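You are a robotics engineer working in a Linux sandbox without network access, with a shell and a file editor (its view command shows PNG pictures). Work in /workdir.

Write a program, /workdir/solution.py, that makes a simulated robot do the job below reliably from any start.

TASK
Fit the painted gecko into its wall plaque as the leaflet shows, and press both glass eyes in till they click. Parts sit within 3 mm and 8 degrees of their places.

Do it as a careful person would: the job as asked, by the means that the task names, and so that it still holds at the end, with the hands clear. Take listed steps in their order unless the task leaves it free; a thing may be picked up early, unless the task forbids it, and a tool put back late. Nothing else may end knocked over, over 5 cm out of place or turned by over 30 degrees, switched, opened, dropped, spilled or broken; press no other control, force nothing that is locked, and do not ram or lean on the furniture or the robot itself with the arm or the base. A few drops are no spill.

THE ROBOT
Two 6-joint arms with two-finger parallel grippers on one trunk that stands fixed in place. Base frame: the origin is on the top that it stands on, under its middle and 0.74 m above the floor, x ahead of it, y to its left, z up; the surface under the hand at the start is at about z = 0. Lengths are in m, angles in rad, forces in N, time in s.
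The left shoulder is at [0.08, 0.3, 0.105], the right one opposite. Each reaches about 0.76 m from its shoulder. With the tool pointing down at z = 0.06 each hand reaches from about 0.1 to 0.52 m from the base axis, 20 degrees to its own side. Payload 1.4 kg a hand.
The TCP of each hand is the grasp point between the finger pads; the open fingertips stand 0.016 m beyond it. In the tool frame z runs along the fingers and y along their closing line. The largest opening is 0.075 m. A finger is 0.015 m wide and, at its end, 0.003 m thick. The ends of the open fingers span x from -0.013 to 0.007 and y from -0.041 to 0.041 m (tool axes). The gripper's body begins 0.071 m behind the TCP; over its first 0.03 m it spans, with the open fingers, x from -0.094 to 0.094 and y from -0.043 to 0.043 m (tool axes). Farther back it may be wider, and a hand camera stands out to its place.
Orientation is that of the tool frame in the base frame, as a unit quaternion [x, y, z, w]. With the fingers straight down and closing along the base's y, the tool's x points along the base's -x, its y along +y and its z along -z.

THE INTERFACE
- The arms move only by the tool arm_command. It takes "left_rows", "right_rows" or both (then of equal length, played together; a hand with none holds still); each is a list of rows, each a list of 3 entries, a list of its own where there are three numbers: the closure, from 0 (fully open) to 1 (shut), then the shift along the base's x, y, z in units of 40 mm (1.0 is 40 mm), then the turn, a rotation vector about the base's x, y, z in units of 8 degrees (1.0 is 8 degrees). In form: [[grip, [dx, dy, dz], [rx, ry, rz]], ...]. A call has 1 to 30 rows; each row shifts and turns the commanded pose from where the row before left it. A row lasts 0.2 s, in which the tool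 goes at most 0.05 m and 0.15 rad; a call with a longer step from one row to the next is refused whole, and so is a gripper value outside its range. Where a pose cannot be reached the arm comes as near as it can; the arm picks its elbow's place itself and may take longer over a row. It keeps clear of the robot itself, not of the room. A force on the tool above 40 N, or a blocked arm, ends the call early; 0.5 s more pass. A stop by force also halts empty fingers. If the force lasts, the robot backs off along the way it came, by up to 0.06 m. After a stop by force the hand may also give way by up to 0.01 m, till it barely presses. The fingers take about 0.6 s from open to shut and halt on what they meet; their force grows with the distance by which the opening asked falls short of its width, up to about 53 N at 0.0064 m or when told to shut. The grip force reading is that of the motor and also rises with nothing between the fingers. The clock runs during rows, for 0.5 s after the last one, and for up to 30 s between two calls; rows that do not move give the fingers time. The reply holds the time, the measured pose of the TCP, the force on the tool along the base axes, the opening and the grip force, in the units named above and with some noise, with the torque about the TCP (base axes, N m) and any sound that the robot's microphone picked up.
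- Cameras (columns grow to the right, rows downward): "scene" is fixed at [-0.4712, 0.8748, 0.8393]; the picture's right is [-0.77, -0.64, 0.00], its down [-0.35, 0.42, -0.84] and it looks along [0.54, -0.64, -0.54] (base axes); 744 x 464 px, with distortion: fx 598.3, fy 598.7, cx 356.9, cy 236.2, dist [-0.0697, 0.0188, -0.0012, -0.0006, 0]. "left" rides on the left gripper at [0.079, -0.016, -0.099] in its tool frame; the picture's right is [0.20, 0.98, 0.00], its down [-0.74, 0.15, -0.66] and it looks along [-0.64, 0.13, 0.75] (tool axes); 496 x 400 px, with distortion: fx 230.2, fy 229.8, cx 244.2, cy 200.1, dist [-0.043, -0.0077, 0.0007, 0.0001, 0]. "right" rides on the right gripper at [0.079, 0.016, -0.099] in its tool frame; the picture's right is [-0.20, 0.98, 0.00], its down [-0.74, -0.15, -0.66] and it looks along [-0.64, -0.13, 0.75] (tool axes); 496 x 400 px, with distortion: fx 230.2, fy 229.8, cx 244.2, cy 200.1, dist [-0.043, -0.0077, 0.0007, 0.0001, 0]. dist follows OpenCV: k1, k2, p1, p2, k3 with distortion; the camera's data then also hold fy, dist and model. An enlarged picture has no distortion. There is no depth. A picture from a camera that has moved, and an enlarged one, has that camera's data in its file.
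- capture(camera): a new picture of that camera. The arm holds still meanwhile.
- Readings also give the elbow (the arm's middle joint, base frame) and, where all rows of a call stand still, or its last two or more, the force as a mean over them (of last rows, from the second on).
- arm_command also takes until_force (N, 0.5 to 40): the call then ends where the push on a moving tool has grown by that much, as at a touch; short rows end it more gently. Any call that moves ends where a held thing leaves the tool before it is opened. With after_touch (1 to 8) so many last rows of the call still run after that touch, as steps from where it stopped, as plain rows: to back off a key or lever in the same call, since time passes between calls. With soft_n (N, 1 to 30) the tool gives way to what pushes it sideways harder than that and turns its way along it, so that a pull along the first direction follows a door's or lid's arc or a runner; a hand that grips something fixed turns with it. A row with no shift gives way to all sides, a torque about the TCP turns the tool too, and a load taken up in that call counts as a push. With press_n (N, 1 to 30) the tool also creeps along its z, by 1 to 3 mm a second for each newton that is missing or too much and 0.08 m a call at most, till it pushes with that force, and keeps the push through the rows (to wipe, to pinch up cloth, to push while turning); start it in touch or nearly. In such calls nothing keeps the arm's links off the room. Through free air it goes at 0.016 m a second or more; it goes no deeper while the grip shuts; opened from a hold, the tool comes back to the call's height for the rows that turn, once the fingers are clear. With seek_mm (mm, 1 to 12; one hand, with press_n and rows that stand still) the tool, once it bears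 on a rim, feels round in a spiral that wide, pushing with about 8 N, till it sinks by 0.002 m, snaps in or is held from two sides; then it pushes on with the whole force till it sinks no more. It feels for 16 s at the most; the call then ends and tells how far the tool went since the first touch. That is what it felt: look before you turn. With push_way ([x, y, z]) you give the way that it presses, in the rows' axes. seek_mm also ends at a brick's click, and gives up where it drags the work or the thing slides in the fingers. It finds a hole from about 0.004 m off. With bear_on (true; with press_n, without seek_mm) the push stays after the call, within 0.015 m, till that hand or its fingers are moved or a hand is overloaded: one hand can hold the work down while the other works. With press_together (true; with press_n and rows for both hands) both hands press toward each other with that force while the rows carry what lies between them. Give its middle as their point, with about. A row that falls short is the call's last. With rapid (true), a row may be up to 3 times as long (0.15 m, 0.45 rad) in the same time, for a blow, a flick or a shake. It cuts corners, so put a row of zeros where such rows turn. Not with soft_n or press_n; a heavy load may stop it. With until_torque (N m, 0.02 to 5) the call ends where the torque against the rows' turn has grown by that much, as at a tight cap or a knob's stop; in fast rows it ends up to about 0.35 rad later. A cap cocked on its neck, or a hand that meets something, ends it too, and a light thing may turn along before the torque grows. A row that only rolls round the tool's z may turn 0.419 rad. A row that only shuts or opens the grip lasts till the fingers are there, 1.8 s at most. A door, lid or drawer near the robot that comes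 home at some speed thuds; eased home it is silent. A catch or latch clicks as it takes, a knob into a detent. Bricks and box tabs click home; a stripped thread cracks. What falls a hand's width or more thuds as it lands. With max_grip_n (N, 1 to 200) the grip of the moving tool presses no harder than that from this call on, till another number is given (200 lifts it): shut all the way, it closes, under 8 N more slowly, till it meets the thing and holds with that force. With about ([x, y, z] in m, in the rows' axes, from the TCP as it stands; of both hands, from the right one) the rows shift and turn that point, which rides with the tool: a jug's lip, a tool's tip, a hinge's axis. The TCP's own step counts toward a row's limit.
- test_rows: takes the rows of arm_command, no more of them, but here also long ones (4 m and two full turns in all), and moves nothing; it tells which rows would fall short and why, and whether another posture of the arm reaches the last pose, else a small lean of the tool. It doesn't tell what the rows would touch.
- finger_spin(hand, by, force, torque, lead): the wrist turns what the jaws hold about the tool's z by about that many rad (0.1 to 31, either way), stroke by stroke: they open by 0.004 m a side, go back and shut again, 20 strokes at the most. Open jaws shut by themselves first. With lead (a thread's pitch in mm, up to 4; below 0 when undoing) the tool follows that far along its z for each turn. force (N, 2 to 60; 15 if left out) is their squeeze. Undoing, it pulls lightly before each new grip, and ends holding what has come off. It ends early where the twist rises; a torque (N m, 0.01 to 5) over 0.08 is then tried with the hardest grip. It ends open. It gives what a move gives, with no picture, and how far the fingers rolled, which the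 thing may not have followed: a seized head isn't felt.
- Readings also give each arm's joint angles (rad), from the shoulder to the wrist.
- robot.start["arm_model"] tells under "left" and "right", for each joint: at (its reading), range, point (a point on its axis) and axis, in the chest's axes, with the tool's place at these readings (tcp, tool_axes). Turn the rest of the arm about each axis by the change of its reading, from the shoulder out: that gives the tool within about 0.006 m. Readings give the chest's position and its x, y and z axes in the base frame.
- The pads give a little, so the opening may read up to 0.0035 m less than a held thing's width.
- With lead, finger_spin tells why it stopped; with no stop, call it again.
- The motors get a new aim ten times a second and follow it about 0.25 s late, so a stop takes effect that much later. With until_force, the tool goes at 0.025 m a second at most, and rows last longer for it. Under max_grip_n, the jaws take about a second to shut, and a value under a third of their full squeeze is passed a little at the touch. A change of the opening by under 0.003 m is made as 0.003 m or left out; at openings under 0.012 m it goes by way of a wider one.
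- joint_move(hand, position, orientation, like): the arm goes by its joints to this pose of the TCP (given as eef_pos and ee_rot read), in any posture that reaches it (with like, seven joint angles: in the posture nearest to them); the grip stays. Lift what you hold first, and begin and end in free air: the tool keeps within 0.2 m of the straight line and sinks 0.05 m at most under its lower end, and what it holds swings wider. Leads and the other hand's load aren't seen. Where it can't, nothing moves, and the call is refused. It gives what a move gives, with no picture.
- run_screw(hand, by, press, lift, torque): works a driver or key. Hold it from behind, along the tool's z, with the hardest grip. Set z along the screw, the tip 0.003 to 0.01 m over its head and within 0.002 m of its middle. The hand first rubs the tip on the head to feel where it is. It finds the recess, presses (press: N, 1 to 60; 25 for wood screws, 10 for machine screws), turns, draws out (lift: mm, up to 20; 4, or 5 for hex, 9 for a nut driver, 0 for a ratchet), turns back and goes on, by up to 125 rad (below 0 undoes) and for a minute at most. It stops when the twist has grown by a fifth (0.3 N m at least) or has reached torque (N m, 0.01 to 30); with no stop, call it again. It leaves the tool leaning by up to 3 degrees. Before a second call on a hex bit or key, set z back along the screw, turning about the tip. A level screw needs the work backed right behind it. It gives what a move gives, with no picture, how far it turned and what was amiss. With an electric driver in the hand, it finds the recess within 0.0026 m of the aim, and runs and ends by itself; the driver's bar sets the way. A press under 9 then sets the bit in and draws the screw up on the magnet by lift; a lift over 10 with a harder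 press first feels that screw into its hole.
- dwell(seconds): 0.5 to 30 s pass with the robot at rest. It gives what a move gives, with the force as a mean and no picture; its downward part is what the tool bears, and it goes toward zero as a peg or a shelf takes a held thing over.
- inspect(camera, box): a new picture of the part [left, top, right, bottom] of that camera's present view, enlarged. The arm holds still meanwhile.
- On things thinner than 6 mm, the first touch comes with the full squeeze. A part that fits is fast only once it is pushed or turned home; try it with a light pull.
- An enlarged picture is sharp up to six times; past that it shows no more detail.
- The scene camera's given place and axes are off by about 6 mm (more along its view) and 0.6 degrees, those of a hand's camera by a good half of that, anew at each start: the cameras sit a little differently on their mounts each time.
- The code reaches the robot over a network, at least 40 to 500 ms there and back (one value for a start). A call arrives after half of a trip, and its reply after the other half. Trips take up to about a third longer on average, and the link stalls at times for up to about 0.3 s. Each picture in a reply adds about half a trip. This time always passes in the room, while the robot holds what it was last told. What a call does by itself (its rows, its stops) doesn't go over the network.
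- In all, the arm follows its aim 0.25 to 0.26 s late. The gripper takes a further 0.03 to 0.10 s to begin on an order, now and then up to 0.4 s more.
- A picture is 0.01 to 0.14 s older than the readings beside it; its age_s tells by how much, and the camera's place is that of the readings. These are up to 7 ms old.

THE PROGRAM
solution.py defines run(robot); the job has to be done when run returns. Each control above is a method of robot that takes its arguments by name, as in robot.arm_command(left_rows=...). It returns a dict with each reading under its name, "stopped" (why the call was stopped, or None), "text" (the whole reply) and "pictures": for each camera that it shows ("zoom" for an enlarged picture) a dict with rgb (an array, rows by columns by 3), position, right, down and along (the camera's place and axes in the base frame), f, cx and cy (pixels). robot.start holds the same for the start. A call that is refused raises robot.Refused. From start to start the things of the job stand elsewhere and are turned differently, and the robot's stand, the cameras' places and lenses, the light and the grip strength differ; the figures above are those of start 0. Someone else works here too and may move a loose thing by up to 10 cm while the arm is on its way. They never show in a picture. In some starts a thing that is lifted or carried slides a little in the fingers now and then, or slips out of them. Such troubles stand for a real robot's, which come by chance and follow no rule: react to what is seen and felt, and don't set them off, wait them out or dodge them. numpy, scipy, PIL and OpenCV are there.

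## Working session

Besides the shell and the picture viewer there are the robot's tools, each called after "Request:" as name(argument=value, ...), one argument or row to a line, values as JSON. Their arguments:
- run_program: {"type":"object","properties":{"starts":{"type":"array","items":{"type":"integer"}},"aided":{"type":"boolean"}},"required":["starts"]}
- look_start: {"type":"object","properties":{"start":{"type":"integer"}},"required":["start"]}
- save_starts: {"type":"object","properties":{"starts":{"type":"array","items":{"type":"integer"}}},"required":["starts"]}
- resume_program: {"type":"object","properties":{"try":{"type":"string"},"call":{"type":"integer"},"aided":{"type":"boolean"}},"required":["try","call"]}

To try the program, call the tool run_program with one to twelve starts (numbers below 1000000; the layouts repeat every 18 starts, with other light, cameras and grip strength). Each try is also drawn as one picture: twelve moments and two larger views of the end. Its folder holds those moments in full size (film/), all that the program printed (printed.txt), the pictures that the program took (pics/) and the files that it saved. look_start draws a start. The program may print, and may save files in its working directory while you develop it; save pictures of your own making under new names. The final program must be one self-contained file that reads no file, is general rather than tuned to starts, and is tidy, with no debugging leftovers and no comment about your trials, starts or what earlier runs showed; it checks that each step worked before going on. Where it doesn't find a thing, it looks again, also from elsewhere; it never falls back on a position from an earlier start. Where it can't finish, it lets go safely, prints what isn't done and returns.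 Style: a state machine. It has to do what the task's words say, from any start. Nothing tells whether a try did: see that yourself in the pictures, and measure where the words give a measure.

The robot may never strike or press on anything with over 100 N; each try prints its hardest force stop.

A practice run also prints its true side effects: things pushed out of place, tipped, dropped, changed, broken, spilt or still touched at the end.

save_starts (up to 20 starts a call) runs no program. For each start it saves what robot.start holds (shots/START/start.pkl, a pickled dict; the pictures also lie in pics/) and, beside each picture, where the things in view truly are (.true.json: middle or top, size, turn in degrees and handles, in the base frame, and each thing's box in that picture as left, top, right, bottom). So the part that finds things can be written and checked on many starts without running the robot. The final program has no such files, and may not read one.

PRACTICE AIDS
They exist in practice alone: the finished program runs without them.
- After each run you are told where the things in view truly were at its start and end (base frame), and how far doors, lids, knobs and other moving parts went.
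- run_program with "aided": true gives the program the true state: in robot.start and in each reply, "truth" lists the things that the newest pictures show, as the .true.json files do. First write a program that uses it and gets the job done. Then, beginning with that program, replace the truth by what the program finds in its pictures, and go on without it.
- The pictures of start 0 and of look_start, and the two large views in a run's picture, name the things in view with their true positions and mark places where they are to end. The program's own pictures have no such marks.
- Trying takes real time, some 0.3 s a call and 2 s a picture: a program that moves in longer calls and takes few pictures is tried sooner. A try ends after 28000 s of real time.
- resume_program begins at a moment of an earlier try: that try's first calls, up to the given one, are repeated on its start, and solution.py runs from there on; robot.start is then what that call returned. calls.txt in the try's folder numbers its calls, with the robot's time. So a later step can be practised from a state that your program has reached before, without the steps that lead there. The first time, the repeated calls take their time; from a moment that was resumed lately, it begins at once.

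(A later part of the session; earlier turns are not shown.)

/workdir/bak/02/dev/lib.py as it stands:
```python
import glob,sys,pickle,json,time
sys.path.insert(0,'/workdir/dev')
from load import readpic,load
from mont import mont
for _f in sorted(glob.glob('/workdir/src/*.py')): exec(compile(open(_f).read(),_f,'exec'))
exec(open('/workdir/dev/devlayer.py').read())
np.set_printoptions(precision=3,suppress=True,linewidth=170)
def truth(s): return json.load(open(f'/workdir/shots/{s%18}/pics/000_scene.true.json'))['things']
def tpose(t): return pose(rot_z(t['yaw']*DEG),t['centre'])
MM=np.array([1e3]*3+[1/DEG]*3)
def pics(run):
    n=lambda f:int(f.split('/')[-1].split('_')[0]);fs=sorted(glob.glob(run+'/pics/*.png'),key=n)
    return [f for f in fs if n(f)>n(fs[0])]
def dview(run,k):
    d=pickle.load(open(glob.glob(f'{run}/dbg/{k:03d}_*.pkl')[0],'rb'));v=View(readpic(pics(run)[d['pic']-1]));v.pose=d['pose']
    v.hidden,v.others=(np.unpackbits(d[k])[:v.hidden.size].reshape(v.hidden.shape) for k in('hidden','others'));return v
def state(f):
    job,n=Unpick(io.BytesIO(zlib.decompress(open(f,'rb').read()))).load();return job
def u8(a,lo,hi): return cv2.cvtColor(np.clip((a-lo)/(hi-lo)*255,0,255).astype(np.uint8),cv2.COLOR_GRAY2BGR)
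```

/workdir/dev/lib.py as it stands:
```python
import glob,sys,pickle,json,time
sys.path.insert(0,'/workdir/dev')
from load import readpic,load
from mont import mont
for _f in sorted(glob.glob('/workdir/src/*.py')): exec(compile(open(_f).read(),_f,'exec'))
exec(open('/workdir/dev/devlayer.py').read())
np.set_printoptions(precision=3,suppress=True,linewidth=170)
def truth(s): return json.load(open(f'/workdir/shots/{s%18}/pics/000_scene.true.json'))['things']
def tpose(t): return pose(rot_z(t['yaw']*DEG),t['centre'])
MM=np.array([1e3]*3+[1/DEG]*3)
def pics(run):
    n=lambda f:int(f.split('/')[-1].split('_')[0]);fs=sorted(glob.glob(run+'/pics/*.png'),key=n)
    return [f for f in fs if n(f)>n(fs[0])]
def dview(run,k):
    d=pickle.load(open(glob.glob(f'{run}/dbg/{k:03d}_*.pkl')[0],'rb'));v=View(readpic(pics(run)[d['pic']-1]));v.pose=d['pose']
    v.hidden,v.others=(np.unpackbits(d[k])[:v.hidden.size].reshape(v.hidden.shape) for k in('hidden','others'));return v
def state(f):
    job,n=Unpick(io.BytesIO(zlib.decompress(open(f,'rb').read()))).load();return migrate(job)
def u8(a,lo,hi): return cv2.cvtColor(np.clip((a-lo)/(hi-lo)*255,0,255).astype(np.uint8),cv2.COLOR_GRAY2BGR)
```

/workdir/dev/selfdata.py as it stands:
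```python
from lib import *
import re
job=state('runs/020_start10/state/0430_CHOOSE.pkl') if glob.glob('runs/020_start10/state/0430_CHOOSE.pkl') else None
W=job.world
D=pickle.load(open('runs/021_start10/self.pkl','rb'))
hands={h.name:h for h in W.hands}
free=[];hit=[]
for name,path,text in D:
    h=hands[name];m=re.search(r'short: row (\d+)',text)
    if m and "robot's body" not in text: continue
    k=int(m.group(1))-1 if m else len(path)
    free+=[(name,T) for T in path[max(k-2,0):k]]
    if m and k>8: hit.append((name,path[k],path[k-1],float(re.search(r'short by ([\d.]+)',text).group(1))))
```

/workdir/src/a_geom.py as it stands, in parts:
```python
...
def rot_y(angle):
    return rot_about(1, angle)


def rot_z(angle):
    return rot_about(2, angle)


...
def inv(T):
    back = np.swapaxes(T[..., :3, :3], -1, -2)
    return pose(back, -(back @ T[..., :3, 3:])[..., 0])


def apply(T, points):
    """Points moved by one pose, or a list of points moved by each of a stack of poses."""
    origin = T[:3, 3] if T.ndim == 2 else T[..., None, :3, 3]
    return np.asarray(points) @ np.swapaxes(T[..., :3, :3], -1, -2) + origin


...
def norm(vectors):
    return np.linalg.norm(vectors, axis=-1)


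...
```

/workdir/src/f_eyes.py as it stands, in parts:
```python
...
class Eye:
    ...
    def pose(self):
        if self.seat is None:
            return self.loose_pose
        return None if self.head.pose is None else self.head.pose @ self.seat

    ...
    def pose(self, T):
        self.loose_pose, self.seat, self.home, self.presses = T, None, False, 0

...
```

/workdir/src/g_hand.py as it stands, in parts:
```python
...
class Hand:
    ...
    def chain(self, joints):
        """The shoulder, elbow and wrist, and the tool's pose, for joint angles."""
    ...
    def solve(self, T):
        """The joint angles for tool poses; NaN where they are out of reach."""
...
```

```bash
cd /workdir; cat > dev/t.py <<'E'
from selfdata import *
Mi=np.diag([1,-1,1,1.]);L=hands['left']
mir=lambda n,T: T if n=='left' else Mi@T@Mi
B=np.array([mir(n,P) for n,T,P,s in hit]);F=np.array([mir(n,T) for n,T in free])[::2]
def frames(T):
    q=L.solve(T);return inv(pose(rot_z(q[:,0])@rot_y(q[:,1]),L.chain(q)[0][0]))@T,inv(pose(rot_z(q[:,0]),np.tile(L.base,(len(q),1))))@T
def box(p,c,h):
    q=abs(p-c)-h;return norm(np.maximum(q,0))+np.minimum(q.max(-1),0)
def cyl(p,c,r,top):
    q=np.stack([norm(p[...,:2]-c)-r,p[...,2]-top],-1);return norm(np.maximum(q,0))+np.minimum(q.max(-1),0)
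N=17
def dist(x,T,full=False):
    T,U,Y=T;S=x[N:].reshape(-1,4);b=x[:N];p=apply(T,S[:,:3]);p[...,1]=abs(p[...,1]);u=apply(U,S[:,:3]);y=apply(Y,S[:,:3])
    d=np.stack([box(p,np.array([b[0]-.1,.3,b[2]-.2]),np.array([.1,b[1],.2])),box(p,np.array([b[3]-.1,0,b[4]-.2]),np.array([.1,b[5],.2])),cyl(p,np.array([b[6],0]),b[7],b[8]),
      norm(u-np.stack([0*u[...,0]+b[9],0*u[...,0],np.clip(u[...,2],b[10],.264)],-1))-b[11],cyl(y,np.array([b[12],0]),b[13],b[14]),cyl(p,np.array([.06,.3]),b[15],b[16])],-1)-S[:,3,None]
    return d if full else d.min((1,2))
Bf=(B,*frames(B));Ff=(F,*frames(F))
def res(x,x0): return np.r_[dist(x,Bf)-.002,np.minimum(dist(x,Ff),0),(x-x0)*.05]
best=None
for seed in range(5):
    rng=np.random.default_rng(seed)
    S=np.array([(0,.04,0,.015),(0,-.04,0,.015),(-.07,.025,-.085,.03),(-.07,-.025,-.085,.03),(-.02,.035,-.06,.03),(-.02,-.035,-.06,.03),(.079,-.016,-.1,.03),(-.044,0,-.16,.05),(-.044,0,-.22,.05),(.05,0,-.09,.03),(-.03,.06,-.085,.03),(-.03,-.06,-.085,.03)])
    x0=np.r_[.1,.045,.06,.06,.1,.3,0,.04,.6,0,0,.04,0.01,.05,.13,.05,.12,(S+rng.normal(0,.006*(seed>0),S.shape)).ravel()]
    r=least_squares(res,x0,args=(x0,),loss='soft_l1',f_scale=.002,x_scale=.01,max_nfev=40)
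    e=dist(r.x,Bf)-.002;print(seed,r.cost,np.percentile(e,[1,5,25,50,75,95,99])*1e3,np.percentile(dist(r.x,Ff),[0,1,5])*1e3,flush=True)
    if best is None or r.cost<best.cost: best=r
x=best.x;print(x[:N]);d=dist(x,Bf,True);k=d.reshape(len(d),-1).argmin(1)
for i,s in enumerate(x[N:].reshape(-1,4)): print(s*1e3,[int((k==i*6+j).sum()) for j in range(6)])
pickle.dump(x,open('dev/selffit.pkl','wb'))
e=dist(x,Bf)
for i in np.argsort(-abs(e))[:12]: print(round(e[i]*1e3),B[i,:3,3],B[i,:3,2],B[i,:3,0],hands['left'].solve(B[i]),divmod(k[i],6))
E
time python3 dev/t.py
```

```text
0 0.010176385859650064 [-24.875 -11.101  -2.156   0.778   4.901  19.211  36.425] [-45.148 -21.214  -4.285]
1 0.008158366261284114 [-17.342  -8.04   -2.128   0.599   4.887  18.266  31.756] [-19.836 -10.308  -2.622]
2 0.010583565272040376 [-20.232 -10.279  -2.375   0.754   5.984  23.655  36.89 ] [-34.272 -15.652  -4.081]
3 0.006919204170060216 [-14.882  -8.019  -2.663   0.515   4.715  15.858  21.089] [-18.811  -6.934  -1.722]
4 0.006817852448844833 [-16.317  -9.     -2.36    0.483   4.474  14.337  23.374] [-22.038  -9.344  -1.53 ]
[ 0.08   0.088  0.063  0.068 -0.002  0.3    0.007  0.002  0.6    0.021  0.006  0.02  -0.007  0.032  0.111  0.011  0.125]
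[ -2.172  45.736 -16.025  27.114] [84, 5, 1, 3, 0, 0]
[-10.05  -39.974  -8.974  10.797] [0, 0, 0, 0, 0, 0]
[-74.293  26.435 -85.832  28.599] [0, 0, 0, 0, 0, 0]
[-33.187 -18.871 -70.278  65.013] [77, 21, 36, 62, 0, 0]
[-61.924  37.096 -77.882  43.428] [19, 2, 8, 27, 0, 0]
[-24.206 -35.545 -55.804  27.098] [0, 0, 0, 0, 0, 0]
[  70.233  -16.316 -125.294   34.434] [33, 4, 51, 90, 3, 0]
[ -96.646  -47.019 -179.298   15.943] [0, 0, 22, 0, 0, 0]
[ -51.797   -0.478 -119.101   56.183] [0, 0, 11, 5, 0, 0]
[ -3.777 -39.518 -17.504  31.96 ] [75, 80, 4, 2, 0, 0]
[ -8.476  50.014 -75.742  30.899] [22, 0, 0, 41, 0, 0]
[ -2.538 -90.353 -34.413  -3.669] [24, 0, 5, 0, 1, 0]
37 [ 0.076 -0.03   0.07 ] [-0.498 -0.401 -0.769] [-0.807 -0.111  0.581] [-1.094  0.144  2.168  0.665 -0.677  1.397] (np.int64(0), np.int64(2))
33 [0.158 0.121 0.015] [ 0.582  0.206 -0.786] [-0.741 -0.263 -0.618] [-1.403 -0.102  2.415  0.963  0.654  1.789] (np.int64(6), np.int64(2))
28 [ 0.188 -0.077  0.015] [ 0.518 -0.302 -0.8  ] [-0.691  0.403 -0.599] [-1.363  0.292  2.003  0.381  0.46   0.724] (np.int64(6), np.int64(2))
27 [ 0.139 -0.039  0.015] [-0.076 -0.027 -0.997] [ 0.939  0.335 -0.081] [-1.427  0.378  1.807  0.941 -0.079 -1.372] (np.int64(7), np.int64(2))
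27 [ 0.123 -0.036  0.015] [-0.235 -0.042 -0.971] [ 0.956  0.173 -0.238] [-1.396  0.336  1.854  0.951 -0.241 -1.567] (np.int64(9), np.int64(1))
27 [ 0.136 -0.093  0.07 ] [ 0.642  0.064 -0.764] [ 0.755 -0.222  0.617] [-1.731  0.625  1.495  1.235  0.674 -1.536] (np.int64(3), np.int64(2))
26 [0.184 0.079 0.03 ] [ 0.619  0.325 -0.715] [-0.633 -0.332 -0.699] [-1.384  0.156  2.128  1.135  0.732  1.974] (np.int64(6), np.int64(2))
26 [0.16  0.114 0.015] [ 0.467  0.298 -0.832] [-0.701 -0.448 -0.554] [-1.328 -0.019  2.321  1.05   0.553  1.957] (np.int64(6), np.int64(2))
25 [0.172 0.048 0.03 ] [ 0.458 -0.041 -0.888] [ 0.884 -0.079  0.46 ] [-1.585  0.029  2.359  0.715  0.477 -1.655] (np.int64(3), np.int64(1))
25 [0.167 0.062 0.07 ] [ 0.592 -0.072 -0.803] [ 0.797 -0.097  0.597] [-1.689 -0.079  2.372  0.846  0.639 -1.575] (np.int64(4), np.int64(2))
-25 [0.095 0.47  0.03 ] [ 0.618  0.318 -0.719] [-0.639 -0.329 -0.695] [ 1.863 -0.535  2.665  0.837 -0.753 -1.318] (np.int64(6), np.int64(0))
24 [0.227 0.193 0.03 ] [ 0.406  0.192 -0.894] [0.808 0.381 0.449] [-1.183 -0.259  2.599  0.828  0.465 -1.511] (np.int64(3), np.int64(0))
real	2m20.946s
user	2m29.181s
sys	0m8.575s
```

```bash
cd /workdir; wc -l src/*.py; cat src/i_plan.py
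```

```text
   171 src/a_geom.py
   132 src/b_shapes.py
   189 src/c_view.py
   185 src/d_parts.py
   148 src/e_table.py
   147 src/f_eyes.py
   396 src/g_hand.py
   107 src/h_room.py
   205 src/i_plan.py
   327 src/j_world.py
   482 src/k_job.py
  2489 total


# --------------------------------------------------------------------------------------
# Which hand takes a thing how, and where it can put it
# --------------------------------------------------------------------------------------

PAD = np.linspace(*np.linspace(FINGER[:2, 0], FINGER[:2, 3], 30, axis=1), 50).reshape(-1, 3)
GAPS = (0.001, 0.003, 0.005, 0.007, 0.009)  # between a pad and what it is about to take
DETOUR = 2.0  # the cost of setting a thing down on its way


@dataclass
class Grip:
    """The tool's pose in a thing's frame, and how awkward it is to carry and to fit it so."""
    tool: np.ndarray
    width: float
    cost: float
    fitting_cost: float = 0.0


@dataclass
class Move:
    """A hand takes a thing at the tool's pose pick and brings the thing to the pose goal."""
    cost: float
    hand: Hand
    grip: Grip
    goal: np.ndarray
    final: bool
    pick: np.ndarray = None
    gap: float = 0.0


def pinch(lean, depth):
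    """The tool's pose with the pads round the origin, reaching so far under it."""
    axes = DOWN @ rot_y(lean)
    pad = PAD @ axes.T
    low = pad[:, 2].min()
    return pose(axes, (-pad[pad[:, 2] < low + depth, 0].mean(), 0, -depth - low))


def part_grips(part):
    grips = []
    for rank, (x, y, angle, width) in enumerate(millimetres(GRIPS[part.name])):
        for flip, lean, depth in itertools.product((-90, 90), (-36, -24, -12, 0, 12, 24), (0.0085, 0.006)):
            tool = flat_pose(x, y, HALF, (1000 * angle + flip) * DEG) @ pinch(lean * DEG, depth)
            cost = 0.3 * ((lean + 4) / 20) ** 2 + 0.3 * rank + 0.6 * (depth < 0.008)
            grips.append(Grip(tool, width, cost, 0.5 * rank))
    return grips


def face_grips(part):
    """For a part that stands on its side: across its faces, at its highest point."""
    rim = apply(part.pose, at_height(part.rim, 0))
    top, facing = rim[rim[:, 2] > rim[:, 2].max() - 0.002], np.arctan2(*part.pose[1::-1, 2])
    top = top[norm(top - part.pose[:3, 3]).argmin()]
    return [Grip(inv(part.pose) @ flat_pose(*top, facing + flip * DEG) @ pinch(lean * DEG, 0.01), 2 * HALF,
                 0.3 * (lean / 20) ** 2, np.inf) for flip in (-90, 90) for lean in (-24, -12, 0, 12)]


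def nearly_lying(part):
    """The pose on the table from which a part that stands on its side falls face up."""
    normal = part.pose[:3, 2]
    T = pose(swing(normal, unit(unit(normal * (1, 1, 0)) + 1.4 * UP)) @ part.pose[:3, :3])
    return raised(T, -apply(T, part.corners)[:, 2].min())


def eye_grips(eye):
    """From above when it stands; when it lies, from above or so aslant that it can be stood up."""
    width = 2 * EYE_RADIUS
    grips = [Grip(raised(pinch(lean * DEG, 0.005), 0.0073), width, 0.3 * (lean / 20) ** 2) for lean in (-24, -12, 0, 12)]
    for flip in (0, np.pi):
        def lying(lean):
            return inv(Eye.resting) @ flat_pose(-0.004, 0, 0.009, flip) @ pinch(lean * DEG, 0.008)

        grips += [Grip(lying(lean), width, 0.3 * (lean / 24) ** 2, np.inf) for lean in range(-48, 25, 12)]
        for lean in (34, 37, 40, 43) if flip else (-43, -46, -49):
            tool = lying(lean)
            tool = raised(tool, -0.0025 - apply(tool, PAD)[:, 2].min())
            grips.append(Grip(tool, width, 0.0 if flip else 1.0, np.inf if eye.propped else 0))
    return grips


class Planner:
    """Weighs the ways to bring one thing to one of its seats, or else nearer to that."""

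    def __init__(self, world, thing, seats):
        self.world, self.thing, self.seats = world, thing, seats
        self.terrain = Terrain(world, without=thing)
        if isinstance(thing, Eye):
            self.grips, self.resting = eye_grips(thing), thing.resting
        elif tilt_of(thing.pose) > 60 * DEG:
            self.grips, self.resting = face_grips(thing), nearly_lying(thing)
        else:
            self.grips, self.resting = part_grips(thing), thing.resting

    def stance(self, hand, tools):
        """The cost of the tool's poses for the arm and for the gripper's body."""
        leeway = np.minimum(hand.leeway(tools), hand.leeway(raised(tools, HOVER)))
        costs = np.where(leeway > 0.03, 0.03 / np.maximum(leeway - 0.02, 0.01), np.inf)
        within = np.isfinite(costs)
        room = self.terrain.headroom(self.terrain.loose, tools[within], HOUSING)
        costs[within] += np.where(room > 0.003, 0.003 / np.maximum(room, 0.003), np.inf)
        cramped = apply(tools[within], HOUSING)
        cramped = cramped[..., 2] < self.terrain.wide[self.terrain.cells(cramped)] + 0.003
        costs[within] += 3 * cramped.any(-1) + 0.5 * cramped.sum(-1)
        for failed_hand, tool, cost in self.world.setbacks:
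            if failed_hand is hand:
                costs += cost * (norm(tools[:, :3, 3] - tool[:3, 3]) < 0.02) * (norm(rotvec(inv(tool) @ tools)) < 0.15)
        return costs

    def gap(self, tools, width):
        """How far the fingers can open beside a thing at each of the tool's poses."""
        free = [self.terrain.headroom(self.terrain.exact, tools, finger_points(width + 2 * gap)) > -0.002
                for gap in GAPS]
        return np.r_[0, GAPS][np.cumprod(free, 0).sum(0)]

    def fitting(self, hand, grip):
        """The cost of the best seat with a grip, and that seat."""
        if not len(self.seats):
            return np.inf, None
        tools = self.seats @ grip.tool
        costs = self.stance(hand, tools) + grip.fitting_cost
        costs += np.interp(norm(tools[:, :3, 3] - hand.base), (0.4, 0.47, 0.54), (0, 0.8, 4))  # a long arm is unsteady
        if np.isfinite(costs).any():
            costs += np.interp(self.gap(raised(tools, 0.003), grip.width), (0, 0.001, 0.005), (6, 1.5, 0))
        return costs.min(), self.seats[costs.argmin()]

    @cached_property
    def stops(self):
        """Poses for the thing on free, level ground, and the cost of the way on from each."""
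        spots = at_height(grid(np.arange(0.16, 0.5, 0.02), np.arange(-0.5, 0.51, 0.02)), 0)
        disc = at_height(filled((self.thing.radius + 0.015) * circle(16), 0.005), 0)
        cells = self.terrain.cells(spots[:, None] + disc)
        spots[:, 2] = self.terrain.ground[cells].min(1)
        free = (self.terrain.exact[cells].max(1) < spots[:, 2] + 0.001) & (spots[:, 2] < BOARD + 0.001)
        for hand in self.world.hands:
            free &= norm(spots - hand.base) > 0.19
        stops = (pose(position=spots[free])[:, None] @ yaws(18) @ self.resting).reshape(-1, 4, 4)
        onward = np.full(len(stops), 8.0) + 10 * norm(stops[:, :2, 3] - self.world.plaque.pose[:2, 3])
        for hand in self.world.hands:
            costs = [self.fitting(hand, grip)[0] + grip.cost for grip in self.grips]
            for k in np.argsort(costs)[:6]:
                if np.isfinite(costs[k]):
                    onward = np.minimum(onward, costs[k] + self.stance(hand, stops @ self.grips[k].tool))
        return stops, onward

    def stopping(self, hand, grip):
        """The cost of the best stop with a grip, and that stop."""
        stops, onward = self.stops
        costs = DETOUR + onward + self.stance(hand, stops @ grip.tool)
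        costs += norm(stops[:, :2, 3] - self.thing.pose[:2, 3])
        return costs.min(), stops[costs.argmin()]

    def onward(self, hand, grip, may_stop=True):
        cost, goal = self.fitting(hand, grip)
        move = Move(cost, hand, grip, goal, True)
        if may_stop and cost > DETOUR + 1:
            cost, goal = self.stopping(hand, grip)
            move = min(move, Move(cost, hand, grip, goal, False), key=lambda move: move.cost)
        return move

    def picks(self):
        """The ways to take the thing where it is, the easiest first."""
        picks = []
        for hand, grip in itertools.product(self.world.hands, self.grips):
            tools = self.thing.alike() @ grip.tool
            costs = self.stance(hand, tools) + grip.cost
            if np.isfinite(costs).any():
                gaps = self.gap(tools, grip.width)
                costs += np.interp(gaps, (0, 0.001, 0.003, 0.005, 0.009), (9, 5, 2, 0.6, 0))
                costs += 0.3 * norm(rotvec(inv(hand.tool()) @ tools)).clip(0, 0.5)
                best = costs.argmin()
                picks.append((costs[best], hand, grip, tools[best], np.clip(gaps[best] - 0.002, 0.0025, 0.007)))
        return sorted(picks, key=lambda pick: pick[0])

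    def touchdown(self, hand, seat):
        """The shift from an eye's seat to a spot on the head's top at which the fingers have most room."""
        head = self.world.head
        shifts = at_height(0.0065 * circle(16), 0)
        inside = depth_inside(head.outline, apply(inv(head.pose), seat[:3, 3] + shifts)[:, :2])
        room = self.terrain.headroom(self.terrain.exact, shifted(seat @ inv(hand.hold), shifts),
                                     finger_points(hand.width() + 0.004))
        return shifts[(room + np.minimum(inside, 0.006)).argmax()]

    def pressing(self):
        """The hand and the tool's pose for pushing on a seated eye with the shut fingertips."""
        axes = DOWN @ rot_y(np.array([5, -7]) * DEG)
        tips = pose(axes, EYE_TOP * UP - axes @ FINGERTIP)
        tools = (self.thing.pose @ yaws(24)[:, None] @ tips).reshape(-1, 4, 4)
        costs = np.array([self.stance(hand, tools) + np.tile([0, 0.5], 24)
                          + 0.1 * np.nan_to_num(norm(hand.joints_for(tools) - hand.joints()))
                          for hand in self.world.hands])
        which, best = np.unravel_index(costs.argmin(), costs.shape)
        return self.world.hands[which], tools[best]

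    def plan(self):
        """The best move, or None."""
        picks, moves = self.picks(), []
        for may_stop, options in ((False, picks), (True, picks[:12])):
            for cost, hand, grip, tool, gap in options:
                if all(move.cost > cost + may_stop * (DETOUR + 1) for move in moves):
                    move = self.onward(hand, grip, may_stop)
                    move.cost, move.pick, move.gap = move.cost + cost, tool, gap
                    moves.append(move)
        return min((move for move in moves if np.isfinite(move.cost)), key=lambda move: move.cost, default=None)
```

```bash
cd /workdir; cat src/g_hand.py src/h_room.py
```

```text
# --------------------------------------------------------------------------------------
# A hand: its arm's geometry, its camera and its moves
# --------------------------------------------------------------------------------------

# The joints: base yaw, shoulder, elbow, wrist pitch, wrist yaw, roll
JOINT_LOW = np.array([-2.4, -1.53, 0.04, -1.535, -1.53, -2.059])
JOINT_HIGH = np.array([2.4, 2.05, 3.05, 1.535, 1.53, 2.059])
SHOULDER = (0.02, 0.105)  # out from the base's axis, and up
UPPER_ARM, FOREARM, CRANK, WRIST = 0.264, np.hypot(0.245, 0.06), np.arctan2(0.06, 0.245), 0.074
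STIFFNESS = np.array([80, 80, 80, 10, 10, 10])  # N m/rad
WRIST_TO_TCP = np.array([0.044, 0, 0.1662])
MOUNTS = {"left": twist([0.079, -0.0165, -0.0995, -0.5994, -0.4884, 1.304]),
          "right": twist([0.079, 0.0164, -0.0994, -0.5146, -0.6327, 1.6905])}
WIDEST = 0.075
PUSHES = (5, 9, 13, 17, 21, 25, 29, 33)  # N

# A finger's cross-sections from tip to root, in the tool's frame with y from its pad
FINGER = millimetres("""
    7,0,16 7,2.8,16 -6.6,2.8,14.8 -6.6,0,14.8
    7,0,-10.7 7,7.6,-10.7 -23,4,-10.7 -23,0,-10.7
    7,0,-58 7,28,-58 -55,24,-58 -55,0,-58""").reshape(3, 4, 3)
FINGERTIP = np.array([0, 0, 0.0154])
HOUSING = np.r_[grid(np.linspace(-0.094, 0.01, 6), np.linspace(-0.043, 0.043, 5), (-0.073, -0.1)),
                grid((0.066, 0.092), (-0.03, 0, 0.03), (-0.087, -0.112)),
                at_height(0.055 * circle(12) - (0.044, 0), -0.14),
                at_height(0.06 * circle(12) - (0.044, 0), -0.2)]


def fingers_at(points, opening):
    """A finger's points for both fingers at an opening."""
    return [(points + (0, opening / 2, 0)) * (1, side, 1) for side in (1, -1)]


def finger_points(opening):
    tip, knee, root = FINGER
    sections = [tip + share * (knee - tip) for share in (0, 0.15, 0.3, 0.6)]
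    sections += [knee + share * (root - knee) for share in (0, 0.3, 0.6, 1)]
    rows = [np.linspace(section[:2], section[:1:-1], 5) for section in sections]
    return np.vstack(fingers_at(np.reshape(rows, (-1, 3)), opening))


class Link:
    """The robot, with its latest readings."""

    def __init__(self, robot):
        self.robot, self.readings = robot, robot.start
        self.clicked = False  # whether something has been heard to snap home

    def act(self, **arguments):
        """Make a move. False if it is refused."""
        try:
            self.readings = self.robot.arm_command(**arguments)
        except self.robot.Refused as refusal:  # DEV
            note("REFUSED", refusal, loud=True)  # DEV
            return False  # DEV
        except self.robot.Refused:
            return False
        self.clicked |= bool(re.search(r"heard:.*(snap|click)", self.readings["text"]))
        return True

    def allows(self, rows):
        try:
            return "fall short" not in self.robot.test_rows(**rows)["text"]
        except self.robot.Refused:
            return False

    def picture(self, camera, box=None):
        if box is None:
            return View(self.robot.capture(camera=camera)["pictures"][camera])
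        return View(self.robot.inspect(camera=camera, box=box)["pictures"]["zoom"])

    def close_up(self, camera, lens, points, margin):
        """An enlarged picture round points in the camera's frame, or None if they are outside."""
        pixels = lens.pixels(points)
        if not (points[:, 2] > 0.02).all() or not ((pixels > 0) & (pixels < lens.size)).all(1).any():
            return None
        low, high = pixels.min(0), pixels.max(0)
        span = high - low + 2 * margin * lens.focal[0] / points[:, 2].mean()
        half = lens.size / 2 * np.clip((span / lens.size).max(), 1 / 6, 0.9)
        middle = np.clip((low + high) / 2, half, lens.size - half)
        return self.picture(camera, [int(value) for value in np.r_[middle - half, middle + half]])


class Scene:
    """The fixed camera."""

    accuracy = 0.006

    def __init__(self, link, hands):
        self.link, self.hands = link, hands
        self.lens = View(link.readings["pictures"]["scene"])
        self.pose = self.lens.pose

    def locate(self, view):
        view.pose = self.pose

    def look(self, points=None, margin=0.02):
        """A picture with the arms masked; enlarged round points in the base frame, if given."""
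        back = inv(self.pose)
        view = None if points is None else self.link.close_up("scene", self.lens, apply(back, points), margin)
        view = view or self.link.picture("scene")
        view.camera = self
        self.locate(view)
        for hand in self.hands:
            joints, tool = hand.chain(hand.joints())
            for ends in itertools.pairwise([hand.base] + joints):
                view.fill_hull(view.hidden, apply(back, np.vstack([end + 0.035 * CUBE for end in ends])))
            view.fill_hull(view.hidden, apply(back @ tool, np.r_[HOUSING, finger_points(WIDEST)]))
        return view


class Hand:
    """Poses here are true ones: the readings with the errors found in the joints taken out."""

    accuracy = 0.0012

    def __init__(self, link, name):
        self.link, self.name = link, name
        self.side = 1 if name == "left" else -1
        self.base = np.array([0.06, 0.3 * self.side, 0])
        self.parking = pose(rot_z(1.3 * self.side) @ rot_y(-0.3) @ DOWN, (0.14, 0.62 * self.side, 0.15))
        self.lens = View(link.readings["pictures"][name])
        self.mount = MOUNTS[name]
        self.errors = np.zeros(18)  # of the six joints, then of the tool's pose and the base's
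        self.aim = self.reading()
        self.adrift = False  # whether a stop or a press has left the aim in doubt
        self.opening = WIDEST
        self.held, self.hold = None, None  # a thing, and its pose in the tool's frame

    # Geometry

    def chain(self, joints):
        """The shoulder, elbow and wrist, and the tool's pose, for joint angles."""
        yaw, shoulder, elbow, pitch, wrist_yaw, roll = np.moveaxis(joints, -1, 0)
        swivel, pitch = rot_z(yaw), shoulder + elbow + pitch - np.pi
        points = [self.base + swivel @ (SHOULDER[0], 0, SHOULDER[1])]
        for length, angle in ((UPPER_ARM, shoulder), (FOREARM, shoulder + elbow - CRANK), (-WRIST, pitch)):
            points.append(points[-1] + swivel @ rot_y(angle) @ (length * UP))
        axes = swivel @ rot_y(pitch) @ rot_x(wrist_yaw) @ rot_z(roll) @ DOWN
        return points, pose(axes, points[-1] + axes @ WRIST_TO_TCP)

    def solve(self, T):
        """The joint angles for tool poses; NaN where they are out of reach."""
        x, y, z = np.moveaxis(apply(T, -WRIST_TO_TCP[None])[..., 0, :] - self.base, -1, 0)
        yaw = np.arctan2(y, x)
        axes = rot_z(-yaw) @ T[..., :3, :3] @ DOWN
        pitch = np.arctan2(axes[..., 0, 2], axes[..., 2, 2])
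        out = np.hypot(x, y) - SHOULDER[0] + WRIST * np.sin(pitch)
        up = z - SHOULDER[1] + WRIST * np.cos(pitch)
        cosine = (out ** 2 + up ** 2 - UPPER_ARM ** 2 - FOREARM ** 2) / (2 * UPPER_ARM * FOREARM)
        bend = np.arccos(np.where(abs(cosine) <= 1, cosine, np.nan))
        shoulder = np.arctan2(out, up) - np.arctan2(FOREARM * np.sin(bend), UPPER_ARM + FOREARM * cosine)
        return np.stack([yaw, shoulder, bend + CRANK, pitch + np.pi - shoulder - bend - CRANK,
                         -np.arcsin(np.clip(axes[..., 1, 2], -1, 1)),
                         np.arctan2(axes[..., 1, 0], axes[..., 1, 1])], -1)

    def footing(self, errors):
        return pose(position=self.base) @ twist(errors[12:]) @ pose(position=-self.base)

    def true_pose(self, joints, errors=None):
        errors = self.errors if errors is None else errors
        return self.footing(errors) @ self.chain(joints + errors[:6])[1] @ twist(errors[6:12])

    def joints_for(self, T):
        return self.solve(inv(self.footing(self.errors)) @ T @ inv(twist(self.errors[6:12]))) - self.errors[:6]

    def leeway(self, T):
        """How far the joints stay from their limits and from a stretched arm at poses."""
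        joints = self.joints_for(T)
        room = np.minimum(joints - JOINT_LOW, JOINT_HIGH - joints).min(-1)
        return np.nan_to_num(np.minimum(room, (joints[..., 2] - CRANK - 0.2) / 2), nan=-1)

    # Readings

    def read(self, name):
        return self.link.readings[f"{self.name}_{name}"]

    def reading(self):
        """The tool's pose as the motors tell it."""
        q, side = self.read("joint angles"), self.side
        joints = np.array([-side * q[0], q[1], q[3], q[4], side * (q[5] - np.pi / 2), side * q[6]])
        return pose(self.chain(joints)[1][:3, :3], self.read("eef_pos"))

    def joints(self):
        return self.solve(self.reading())

    def tool(self):
        return self.true_pose(self.joints())

    def width(self):
        return self.read("width")

    def empty(self):
        return self.width() < 0.004

    def load(self):
        return apply(self.hold, self.held.corners) if self.held else np.zeros((0, 3))

    # The camera

    def locate(self, view):
        view.pose = self.true_pose(view.joints) @ self.mount

    def look(self, points=None, margin=0.02):
        """A picture with the gripper masked; enlarged round points in the base frame, if given."""
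        back = inv(self.tool() @ self.mount)
        view = None if points is None else self.link.close_up(self.name, self.lens, apply(back, points), margin)
        view = view or self.link.picture(self.name)
        view.camera, view.joints = self, self.joints()
        self.locate(view)
        tool = inv(self.mount)
        for finger in fingers_at(FINGER, self.width()):
            for piece in (finger[:2], finger[1:]):
                view.fill_hull(view.hidden, apply(tool, piece.reshape(-1, 3)))
        view.fill_hull(view.hidden, apply(tool, grid((-0.09, 0.012), (-0.062, 0.062), (-0.06, -0.11))))
        size = 2 * int(0.006 * view.focal[0] + 0.5) + 1
        view.hidden = cv2.dilate(view.hidden, np.ones((size, size), np.uint8))
        return view

    def find_mount(self):
        """Measure where the camera sits from the outlines of the open fingers."""
        outline = millimetres("-19,0,-6 -6.6,0,14.8 7,0,16 7,2.8,16 6.8,7.6,-10.7 6.7,12,-21")
        inward = np.array([(0, 1, 0), (0, 1, 0), (0, 0, -1), (0, -1, 0), (0, -1, 0)])
        shares = np.linspace(0.1, 0.9, 10)[:, None, None]
        points = np.vstack(fingers_at((outline[:-1] + shares * np.diff(outline, axis=0)).reshape(-1, 3), WIDEST))
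        tangents, normals = (np.vstack(fingers_at(np.tile(vectors, (10, 1)), 0))
                             for vectors in (unit(np.diff(outline, axis=0)), inward))
        guess = inv(MOUNTS[self.name])
        view = self.link.close_up(self.name, self.lens, apply(guess, points), 0.012)
        dark = -np.clip(blur(view.rgb.max(2), 0.6), 50, 170)
        edges = Edges(points, tangents, normals, dark, 20, 1.0)
        poses = np.vstack([slid_poses(raised(guess, depth), 0.014, 0.001, axes=np.eye(3))
                           for depth in np.arange(-0.021, 0.022, 0.003)])
        probes = np.r_[points + 0.001 * normals, points - 0.003 * normals]
        start = poses[score_poses(view, blur(dark, 3), poses, probes, np.repeat([1, -1], len(points))).argmax()]
        fit = fit_edges(view, lambda M: [edges], start, (0.004, 0.003, 0.002, 0.001, 0.001), guess,
                        (0.005, 0.005, 0.008) + (0.002,) * 3)
        if fit.share > 0.7:
            self.mount = inv(fit.M)
        return fit.share > 0.7

    # Moves

    def rows(self, aims):
        """The rows that lead through poses as the motors read them."""
        closure = float(np.clip(1 - self.opening / WIDEST, 0, 1))
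        return {f"{self.name}_rows": [[closure, ((aim - last)[:3, 3] / 0.04).tolist(),
                                       (rotvec(aim @ inv(last)) / (8 * DEG)).tolist()]
                                      for last, aim in itertools.pairwise([self.aim, *aims])]}

    def send(self, aims, **options):
        """Command poses, one a row. False if the arm was held up."""
        for first in range(0, len(aims), 30):
            if not self.link.act(**self.rows(aims[first:first + 30]), **options):
                return False
            reply, self.aim = self.link.readings, aims[first:first + 30][-1]
            held_up = reply["stopped"] or "out of reach" in reply["text"]
            if held_up or "press_n" in options:
                self.aim, self.adrift = self.reading(), True
            if held_up:
                note("held up", self.name, reply["stopped"], reply["text"][:150].replace("\n", " | "))  # DEV
                return False
        return True

    def line(self, aim, step):
        """The rows of a straight move from the present aim."""
        distance, angle = apart(self.aim, aim)
        shares = np.linspace(0, 1, int(max(distance / step, angle / min(8 * step, 0.12))) + 2)[1:]
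        turn, shift = rotvec(aim @ inv(self.aim)), (aim - self.aim)[:3, 3]
        return [pose(rot(share * turn) @ self.aim[:3, :3], self.aim[:3, 3] + share * shift) for share in shares]

    def aim_for(self, T):
        return self.chain(self.joints_for(T))[1]

    def move(self, T, step=0.012, **options):
        """Go straight to a pose."""
        aim = self.aim_for(T)
        return np.isfinite(aim).all() and self.send(self.line(aim, step) + [aim], **options)

    def nudge(self, shift, turn=(0, 0, 0), step=0.012, **options):
        """Shift and turn the aim from where it is."""
        aim = pose(rot(turn) @ self.aim[:3, :3], self.aim[:3, 3] + shift)
        return self.send(self.line(aim, step) + [aim], **options)

    def settle(self, T, tolerance=0.001, tries=5):
        """Work off the joints' lag at a pose; give the distance that is left."""
        for attempt in range(tries + 1):
            tool = self.tool()
            error = T[:3, 3] - tool[:3, 3]
            lag = norm((self.aim - self.reading())[:3, 3])
            if norm(error) < tolerance or attempt == tries or lag > 0.009:
                return norm(error)
            self.nudge(0.8 * error, 0.5 * rotvec(T @ inv(tool)))

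    def tap(self, shift, turn, aside=0):
        """Lift and come down on a corrected aim. A slight rocking frees joints that stick."""
        aim = pose(rot(turn) @ self.aim[:3, :3], self.aim[:3, 3] + shift)
        outward = unit((aim[:3, 3] - self.base) * (1, 1, 0))
        rocking = rot(2 * DEG * outward + DEG * np.cross(UP, outward))
        lifted = pose(rocking @ aim[:3, :3], aim[:3, 3] + 0.011 * UP + aside)
        return self.send(self.line(lifted, 0.04) + [lifted, raised(aim, 0.007), raised(aim, 0.004), aim])

    def wiggle(self, radius):
        """Take the aim once round a level circle and back to where it is."""
        return self.send([shifted(self.aim, spot) for spot in at_height(radius * circle(6), 0)] + [self.aim] * 2)

    def bent(self, aim, force):
        """The aim at which the soft joints, staying where another has them, exert a force."""
        joints = self.solve(aim)
        tips = apply(self.chain(joints + 1e-5 * np.eye(6))[1], FINGERTIP[None])[:, 0]
        return self.chain(joints + (tips - apply(aim, FINGERTIP)) / 1e-5 @ force / STIFFNESS)[1]

    def push_home(self, way):
        """Push ever harder along a way till something snaps. Stop if the fingertips slide or sink."""
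        touch, demand, force, start = self.aim, np.zeros(3), np.zeros(3), None
        for level in PUSHES:
            demand += level * way - force
            aim = self.bent(touch, demand)
            if not self.send(self.line(aim, 0.004) + [aim] * 3):
                break
            force = (level * way - np.array(self.read("mean force"))) / 2
            tip = apply(self.tool(), FINGERTIP)
            start = tip if start is None else start
            note("pushed", level, demand, "F", self.read("mean force"), "tip", (tip - start) * 1e3, "turn", rotvec(self.reading() @ inv(touch)) / DEG, self.link.clicked)  # DEV
            if self.link.clicked or norm(tip - start) > 0.002 + 0.00015 * level:
                break
        self.send(self.line(touch, 0.008))

    def press(self, force, rows=6, **options):
        """Creep straight down till the tool pushes with a force."""
        self.send([self.aim] * rows, press_n=force, push_way=[0, 0, -1], **options)

    def rise(self, height=0.045):
        """Go straight up, or as far as the arm can."""
        for share in (1, 0.7, 0.4):
            if self.leeway(raised(self.tool(), share * height)) > 0.01:
                self.nudge(share * height * UP)
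                break
        if self.adrift:
            self.aim, self.adrift = self.reading(), False

    def may_sweep(self, corners):
        """Whether the robot finds its own body clear of a way through a list of joint angles."""
        legs = [np.linspace(start, end, 30 // len(corners) + 1)[1:]
                for start, end in itertools.pairwise([self.solve(self.aim)] + list(corners))]
        return np.isfinite(legs).all() and self.link.allows(self.rows(self.chain(np.vstack(legs))[1]))

    def sweep(self, corners):
        """Move the joints evenly through a list of joint angles, resting at each."""
        aims = []
        for start, end in itertools.pairwise([self.solve(self.aim)] + list(corners)):
            path = self.chain(np.linspace(start, end, 400))[1]
            moved = norm(np.diff(path[:, :3, 3], axis=0)) / 0.035
            turned = norm(rotvec(path[1:] @ inv(path[:-1]))) / 0.135
            rows = np.cumsum(np.maximum(moved, turned))
            marks = np.linspace(0, rows[-1], int(rows[-1]) + 2)[1:-1]
            aims += list(path[np.searchsorted(rows, marks)]) + [path[-1]] * 2
        return self.send(aims)

    def open_to(self, opening, **options):
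        self.opening = min(opening, WIDEST)
        self.send([self.aim] * 2, **options)


class Calibration:
    """Finds the arms' errors from how the hands see the unmoved plaque and parts that lie flat."""

    spread = np.tile(np.repeat([0.04, 0.003, 0.008, 0.003, 0.015], [6, 3, 3, 3, 3]), 2)
    plaque_weights = 1 / np.repeat([0.0005, 0.003], 3)
    part_weights = np.array([0, 0, 1 / 0.0008, 1 / 0.012, 1 / 0.012, 0])

    def __init__(self, hands, plaque):
        self.hands, self.plaque = hands, plaque
        self.sightings = {hand: [] for hand in hands}

    def add(self, view, M, flat=None):
        """Take in a sighting of the plaque, or of a part that must have a flat pose."""
        self.sightings[view.camera].append((view.joints, M, pose() if flat is None else flat, flat is None))
        start = np.r_[self.plaque[:2, 3], yaw_of(self.plaque), self.hands[0].errors, self.hands[1].errors]
        x = least_squares(self.misfit, start, x_scale=0.01, loss="soft_l1", f_scale=2, max_nfev=20).x
        note("calibrate before", self.misfit(start)[36:].std(), "after", self.misfit(x)[36:].std())  # DEV
        self.plaque = flat_pose(x[0], x[1], HALF, x[2])
        self.hands[0].errors, self.hands[1].errors = x[3:].reshape(2, -1)
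        view.camera.locate(view)

    def misfit(self, x):
        misfits = [x[3:] / self.spread]
        for hand, errors in zip(self.hands, x[3:].reshape(2, -1)):
            if self.sightings[hand]:
                joints, M, known, is_plaque = map(np.array, zip(*self.sightings[hand]))
                known[is_plaque] = flat_pose(x[0], x[1], HALF, x[2])
                off = untwist(inv(known) @ hand.true_pose(joints, errors) @ hand.mount @ M)
                misfits.append((off * np.where(is_plaque[:, None], self.plaque_weights, self.part_weights)).ravel())
        return np.concatenate(misfits)


# --------------------------------------------------------------------------------------
# The room above the table, and ways through it
# --------------------------------------------------------------------------------------

MAP_CORNER, MAP_SIZE, MAP_CELL = np.array([-0.3, -0.95]), np.array([1200, 1900]), 0.001
FIXTURES = [(rectangle(0.06, 0.6) + (0.03, 0), 0.12), (0.05 * circle(16), 1.0),  # the robot's own
            (0.055 * circle(16) + (0.06, 0.3), 0.17), (0.055 * circle(16) + (0.06, -0.3), 0.17)]
HOVER = 0.045  # how far over a thing's place a hand arrives and leaves


class Terrain:
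    """Maps of heights: the ground, and what is on it, exactly and with a safety margin."""

    def __init__(self, world, without=None):
        self.exact = np.zeros(MAP_SIZE[::-1], np.float32)
        for board in world.boards:
            self.block(board, BOARD_OUTLINE, BOARD)
        if world.plaque.pose is not None:
            self.block(world.plaque.pose, PLAQUE_OUTLINE, 2 * HALF)
            self.block(world.plaque.pose, RECESS, BOARD)
        self.ground = self.exact.copy()
        for point in world.holders:
            self.block(pose(position=point), HOLDER_RADIUS * circle(16), HOLDER_TOP)
        for point in world.suspects:
            self.block(pose(position=point), 0.03 * circle(16), 0.035)
        for thing in world.things():
            rides_along = without is world.head and thing in world.eyes and thing.seat is not None
            if thing is not without and thing.pose is not None and not rides_along:
                cloud = apply(thing.pose, thing.cloud)
                np.maximum.at(self.exact, self.cells(cloud), cloud[:, 2])
        if world.leaflet is not None:
            for z in np.arange(0, LEAFLET_HEIGHT, 0.005):
                depth = LEAFLET_DEPTH - z * LEAFLET_LEAN
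                outline = rectangle(depth, LEAFLET_WIDTH + 0.02) + (LEAFLET_DEPTH - depth / 2, 0)
                self.block(world.leaflet, outline, z + 0.005)
        self.loose = cv2.dilate(self.exact, np.ones((23, 23), np.uint8))  # all but the robot's own body
        for outline, height in FIXTURES:
            self.block(pose(), outline, height)
        self.wide = cv2.dilate(self.exact, np.ones((23, 23), np.uint8))
        self.exact = cv2.dilate(self.exact, np.ones((3, 3), np.uint8))

    def block(self, T, outline, height):
        corners = (apply(T, at_height(outline, 0))[:, :2] - MAP_CORNER) / MAP_CELL
        cv2.fillPoly(self.exact, [np.rint(corners).astype(np.int32)], float(height))

    @staticmethod
    def cells(points):
        index = np.clip((points[..., :2] - MAP_CORNER) / MAP_CELL + 0.5, 0, MAP_SIZE - 1).astype(np.int32)
        return index[..., 1], index[..., 0]

    def headroom(self, heights, tools, points):
        """How far points that ride with the tool stay over a map, for each of the tool's poses."""
        placed = apply(tools, points)
        return (placed[..., 2] - heights[self.cells(placed)]).min(-1)

    def routes(self, hand, goal):
        """Yield lists of joint angles to sweep through so that hand and load keep clear."""
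        points = np.r_[finger_points(hand.width())[::3], HOUSING, hand.load()]
        start, shares = hand.joints(), np.linspace(0, 1, 50)

        def clear(first, last):
            tools = hand.true_pose(np.linspace(first, last, len(shares)))
            for heights in (self.loose, self.wide):
                room = self.headroom(heights, tools, points)
                needed = np.full(len(shares), 0.015)
                if first is start:
                    needed = np.minimum(needed, room[0] - 0.002 + 0.05 * shares)
                if last is goal:
                    needed = np.minimum(needed, room[-1] - 0.002 + 0.05 * shares[::-1])
                if (room < needed).any():
                    return False
            return True

        if clear(start, goal):
            yield [goal]
        random = np.random.default_rng(0)
        vias = np.linspace(start, goal, 300) + random.normal(0, 1, (300, 6)) * random.uniform(0.05, 0.5, (300, 1))
        vias = vias[hand.leeway(hand.true_pose(vias)) > 0.03]
        vias = vias[((vias > JOINT_LOW) & (vias < JOINT_HIGH)).all(1)]
        vias = vias[np.argsort(norm(vias - (start + goal) / 2))]
        outward = [via for via in vias if clear(start, via)]
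        inward = [via for via in vias if clear(via, goal)]
        while outward and inward:
            pairs = sorted(itertools.product(outward[:25], inward[:25]), key=lambda pair: norm(pair[0] - pair[1]))
            yield from itertools.islice(([first, last, goal] for first, last in pairs if clear(first, last)), 1)
            outward, inward = outward[10:], inward[10:]

    def viewpoints(self, hand, point, distance, room=0.02):
        """The tool's poses from which its camera sees a point aslant, over the fingers."""
        axes = (yaws(24)[:, None, :3, :3] @ DOWN @ rot_y(np.array([0, -12, -24, -36]) * DEG)).reshape(-1, 3, 3)
        spot = hand.mount[:3, 3] + distance * unit(np.array([-0.47, 0, 1]))
        tools = pose(axes, point - axes @ spot)
        points = np.r_[finger_points(WIDEST)[::3], HOUSING]
        margins = at_height(room * circle(8), 0)[:, None]
        clear = self.headroom(self.wide, shifted(tools, margins), points).min(0) > room
        return tools[clear & (hand.leeway(tools) > 0.06)]


def spread_out(hand, tools, count):
    """Of the tool's poses the nearest to the present one, then those that differ most."""
    joints = hand.joints_for(tools)
    chosen = [norm(joints - hand.joints()).argmin()] if len(tools) else []
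    while len(chosen) < min(count, len(tools)):
        chosen.append(norm(joints[:, None] - joints[chosen]).min(1).argmax())
    return list(tools[chosen])
```

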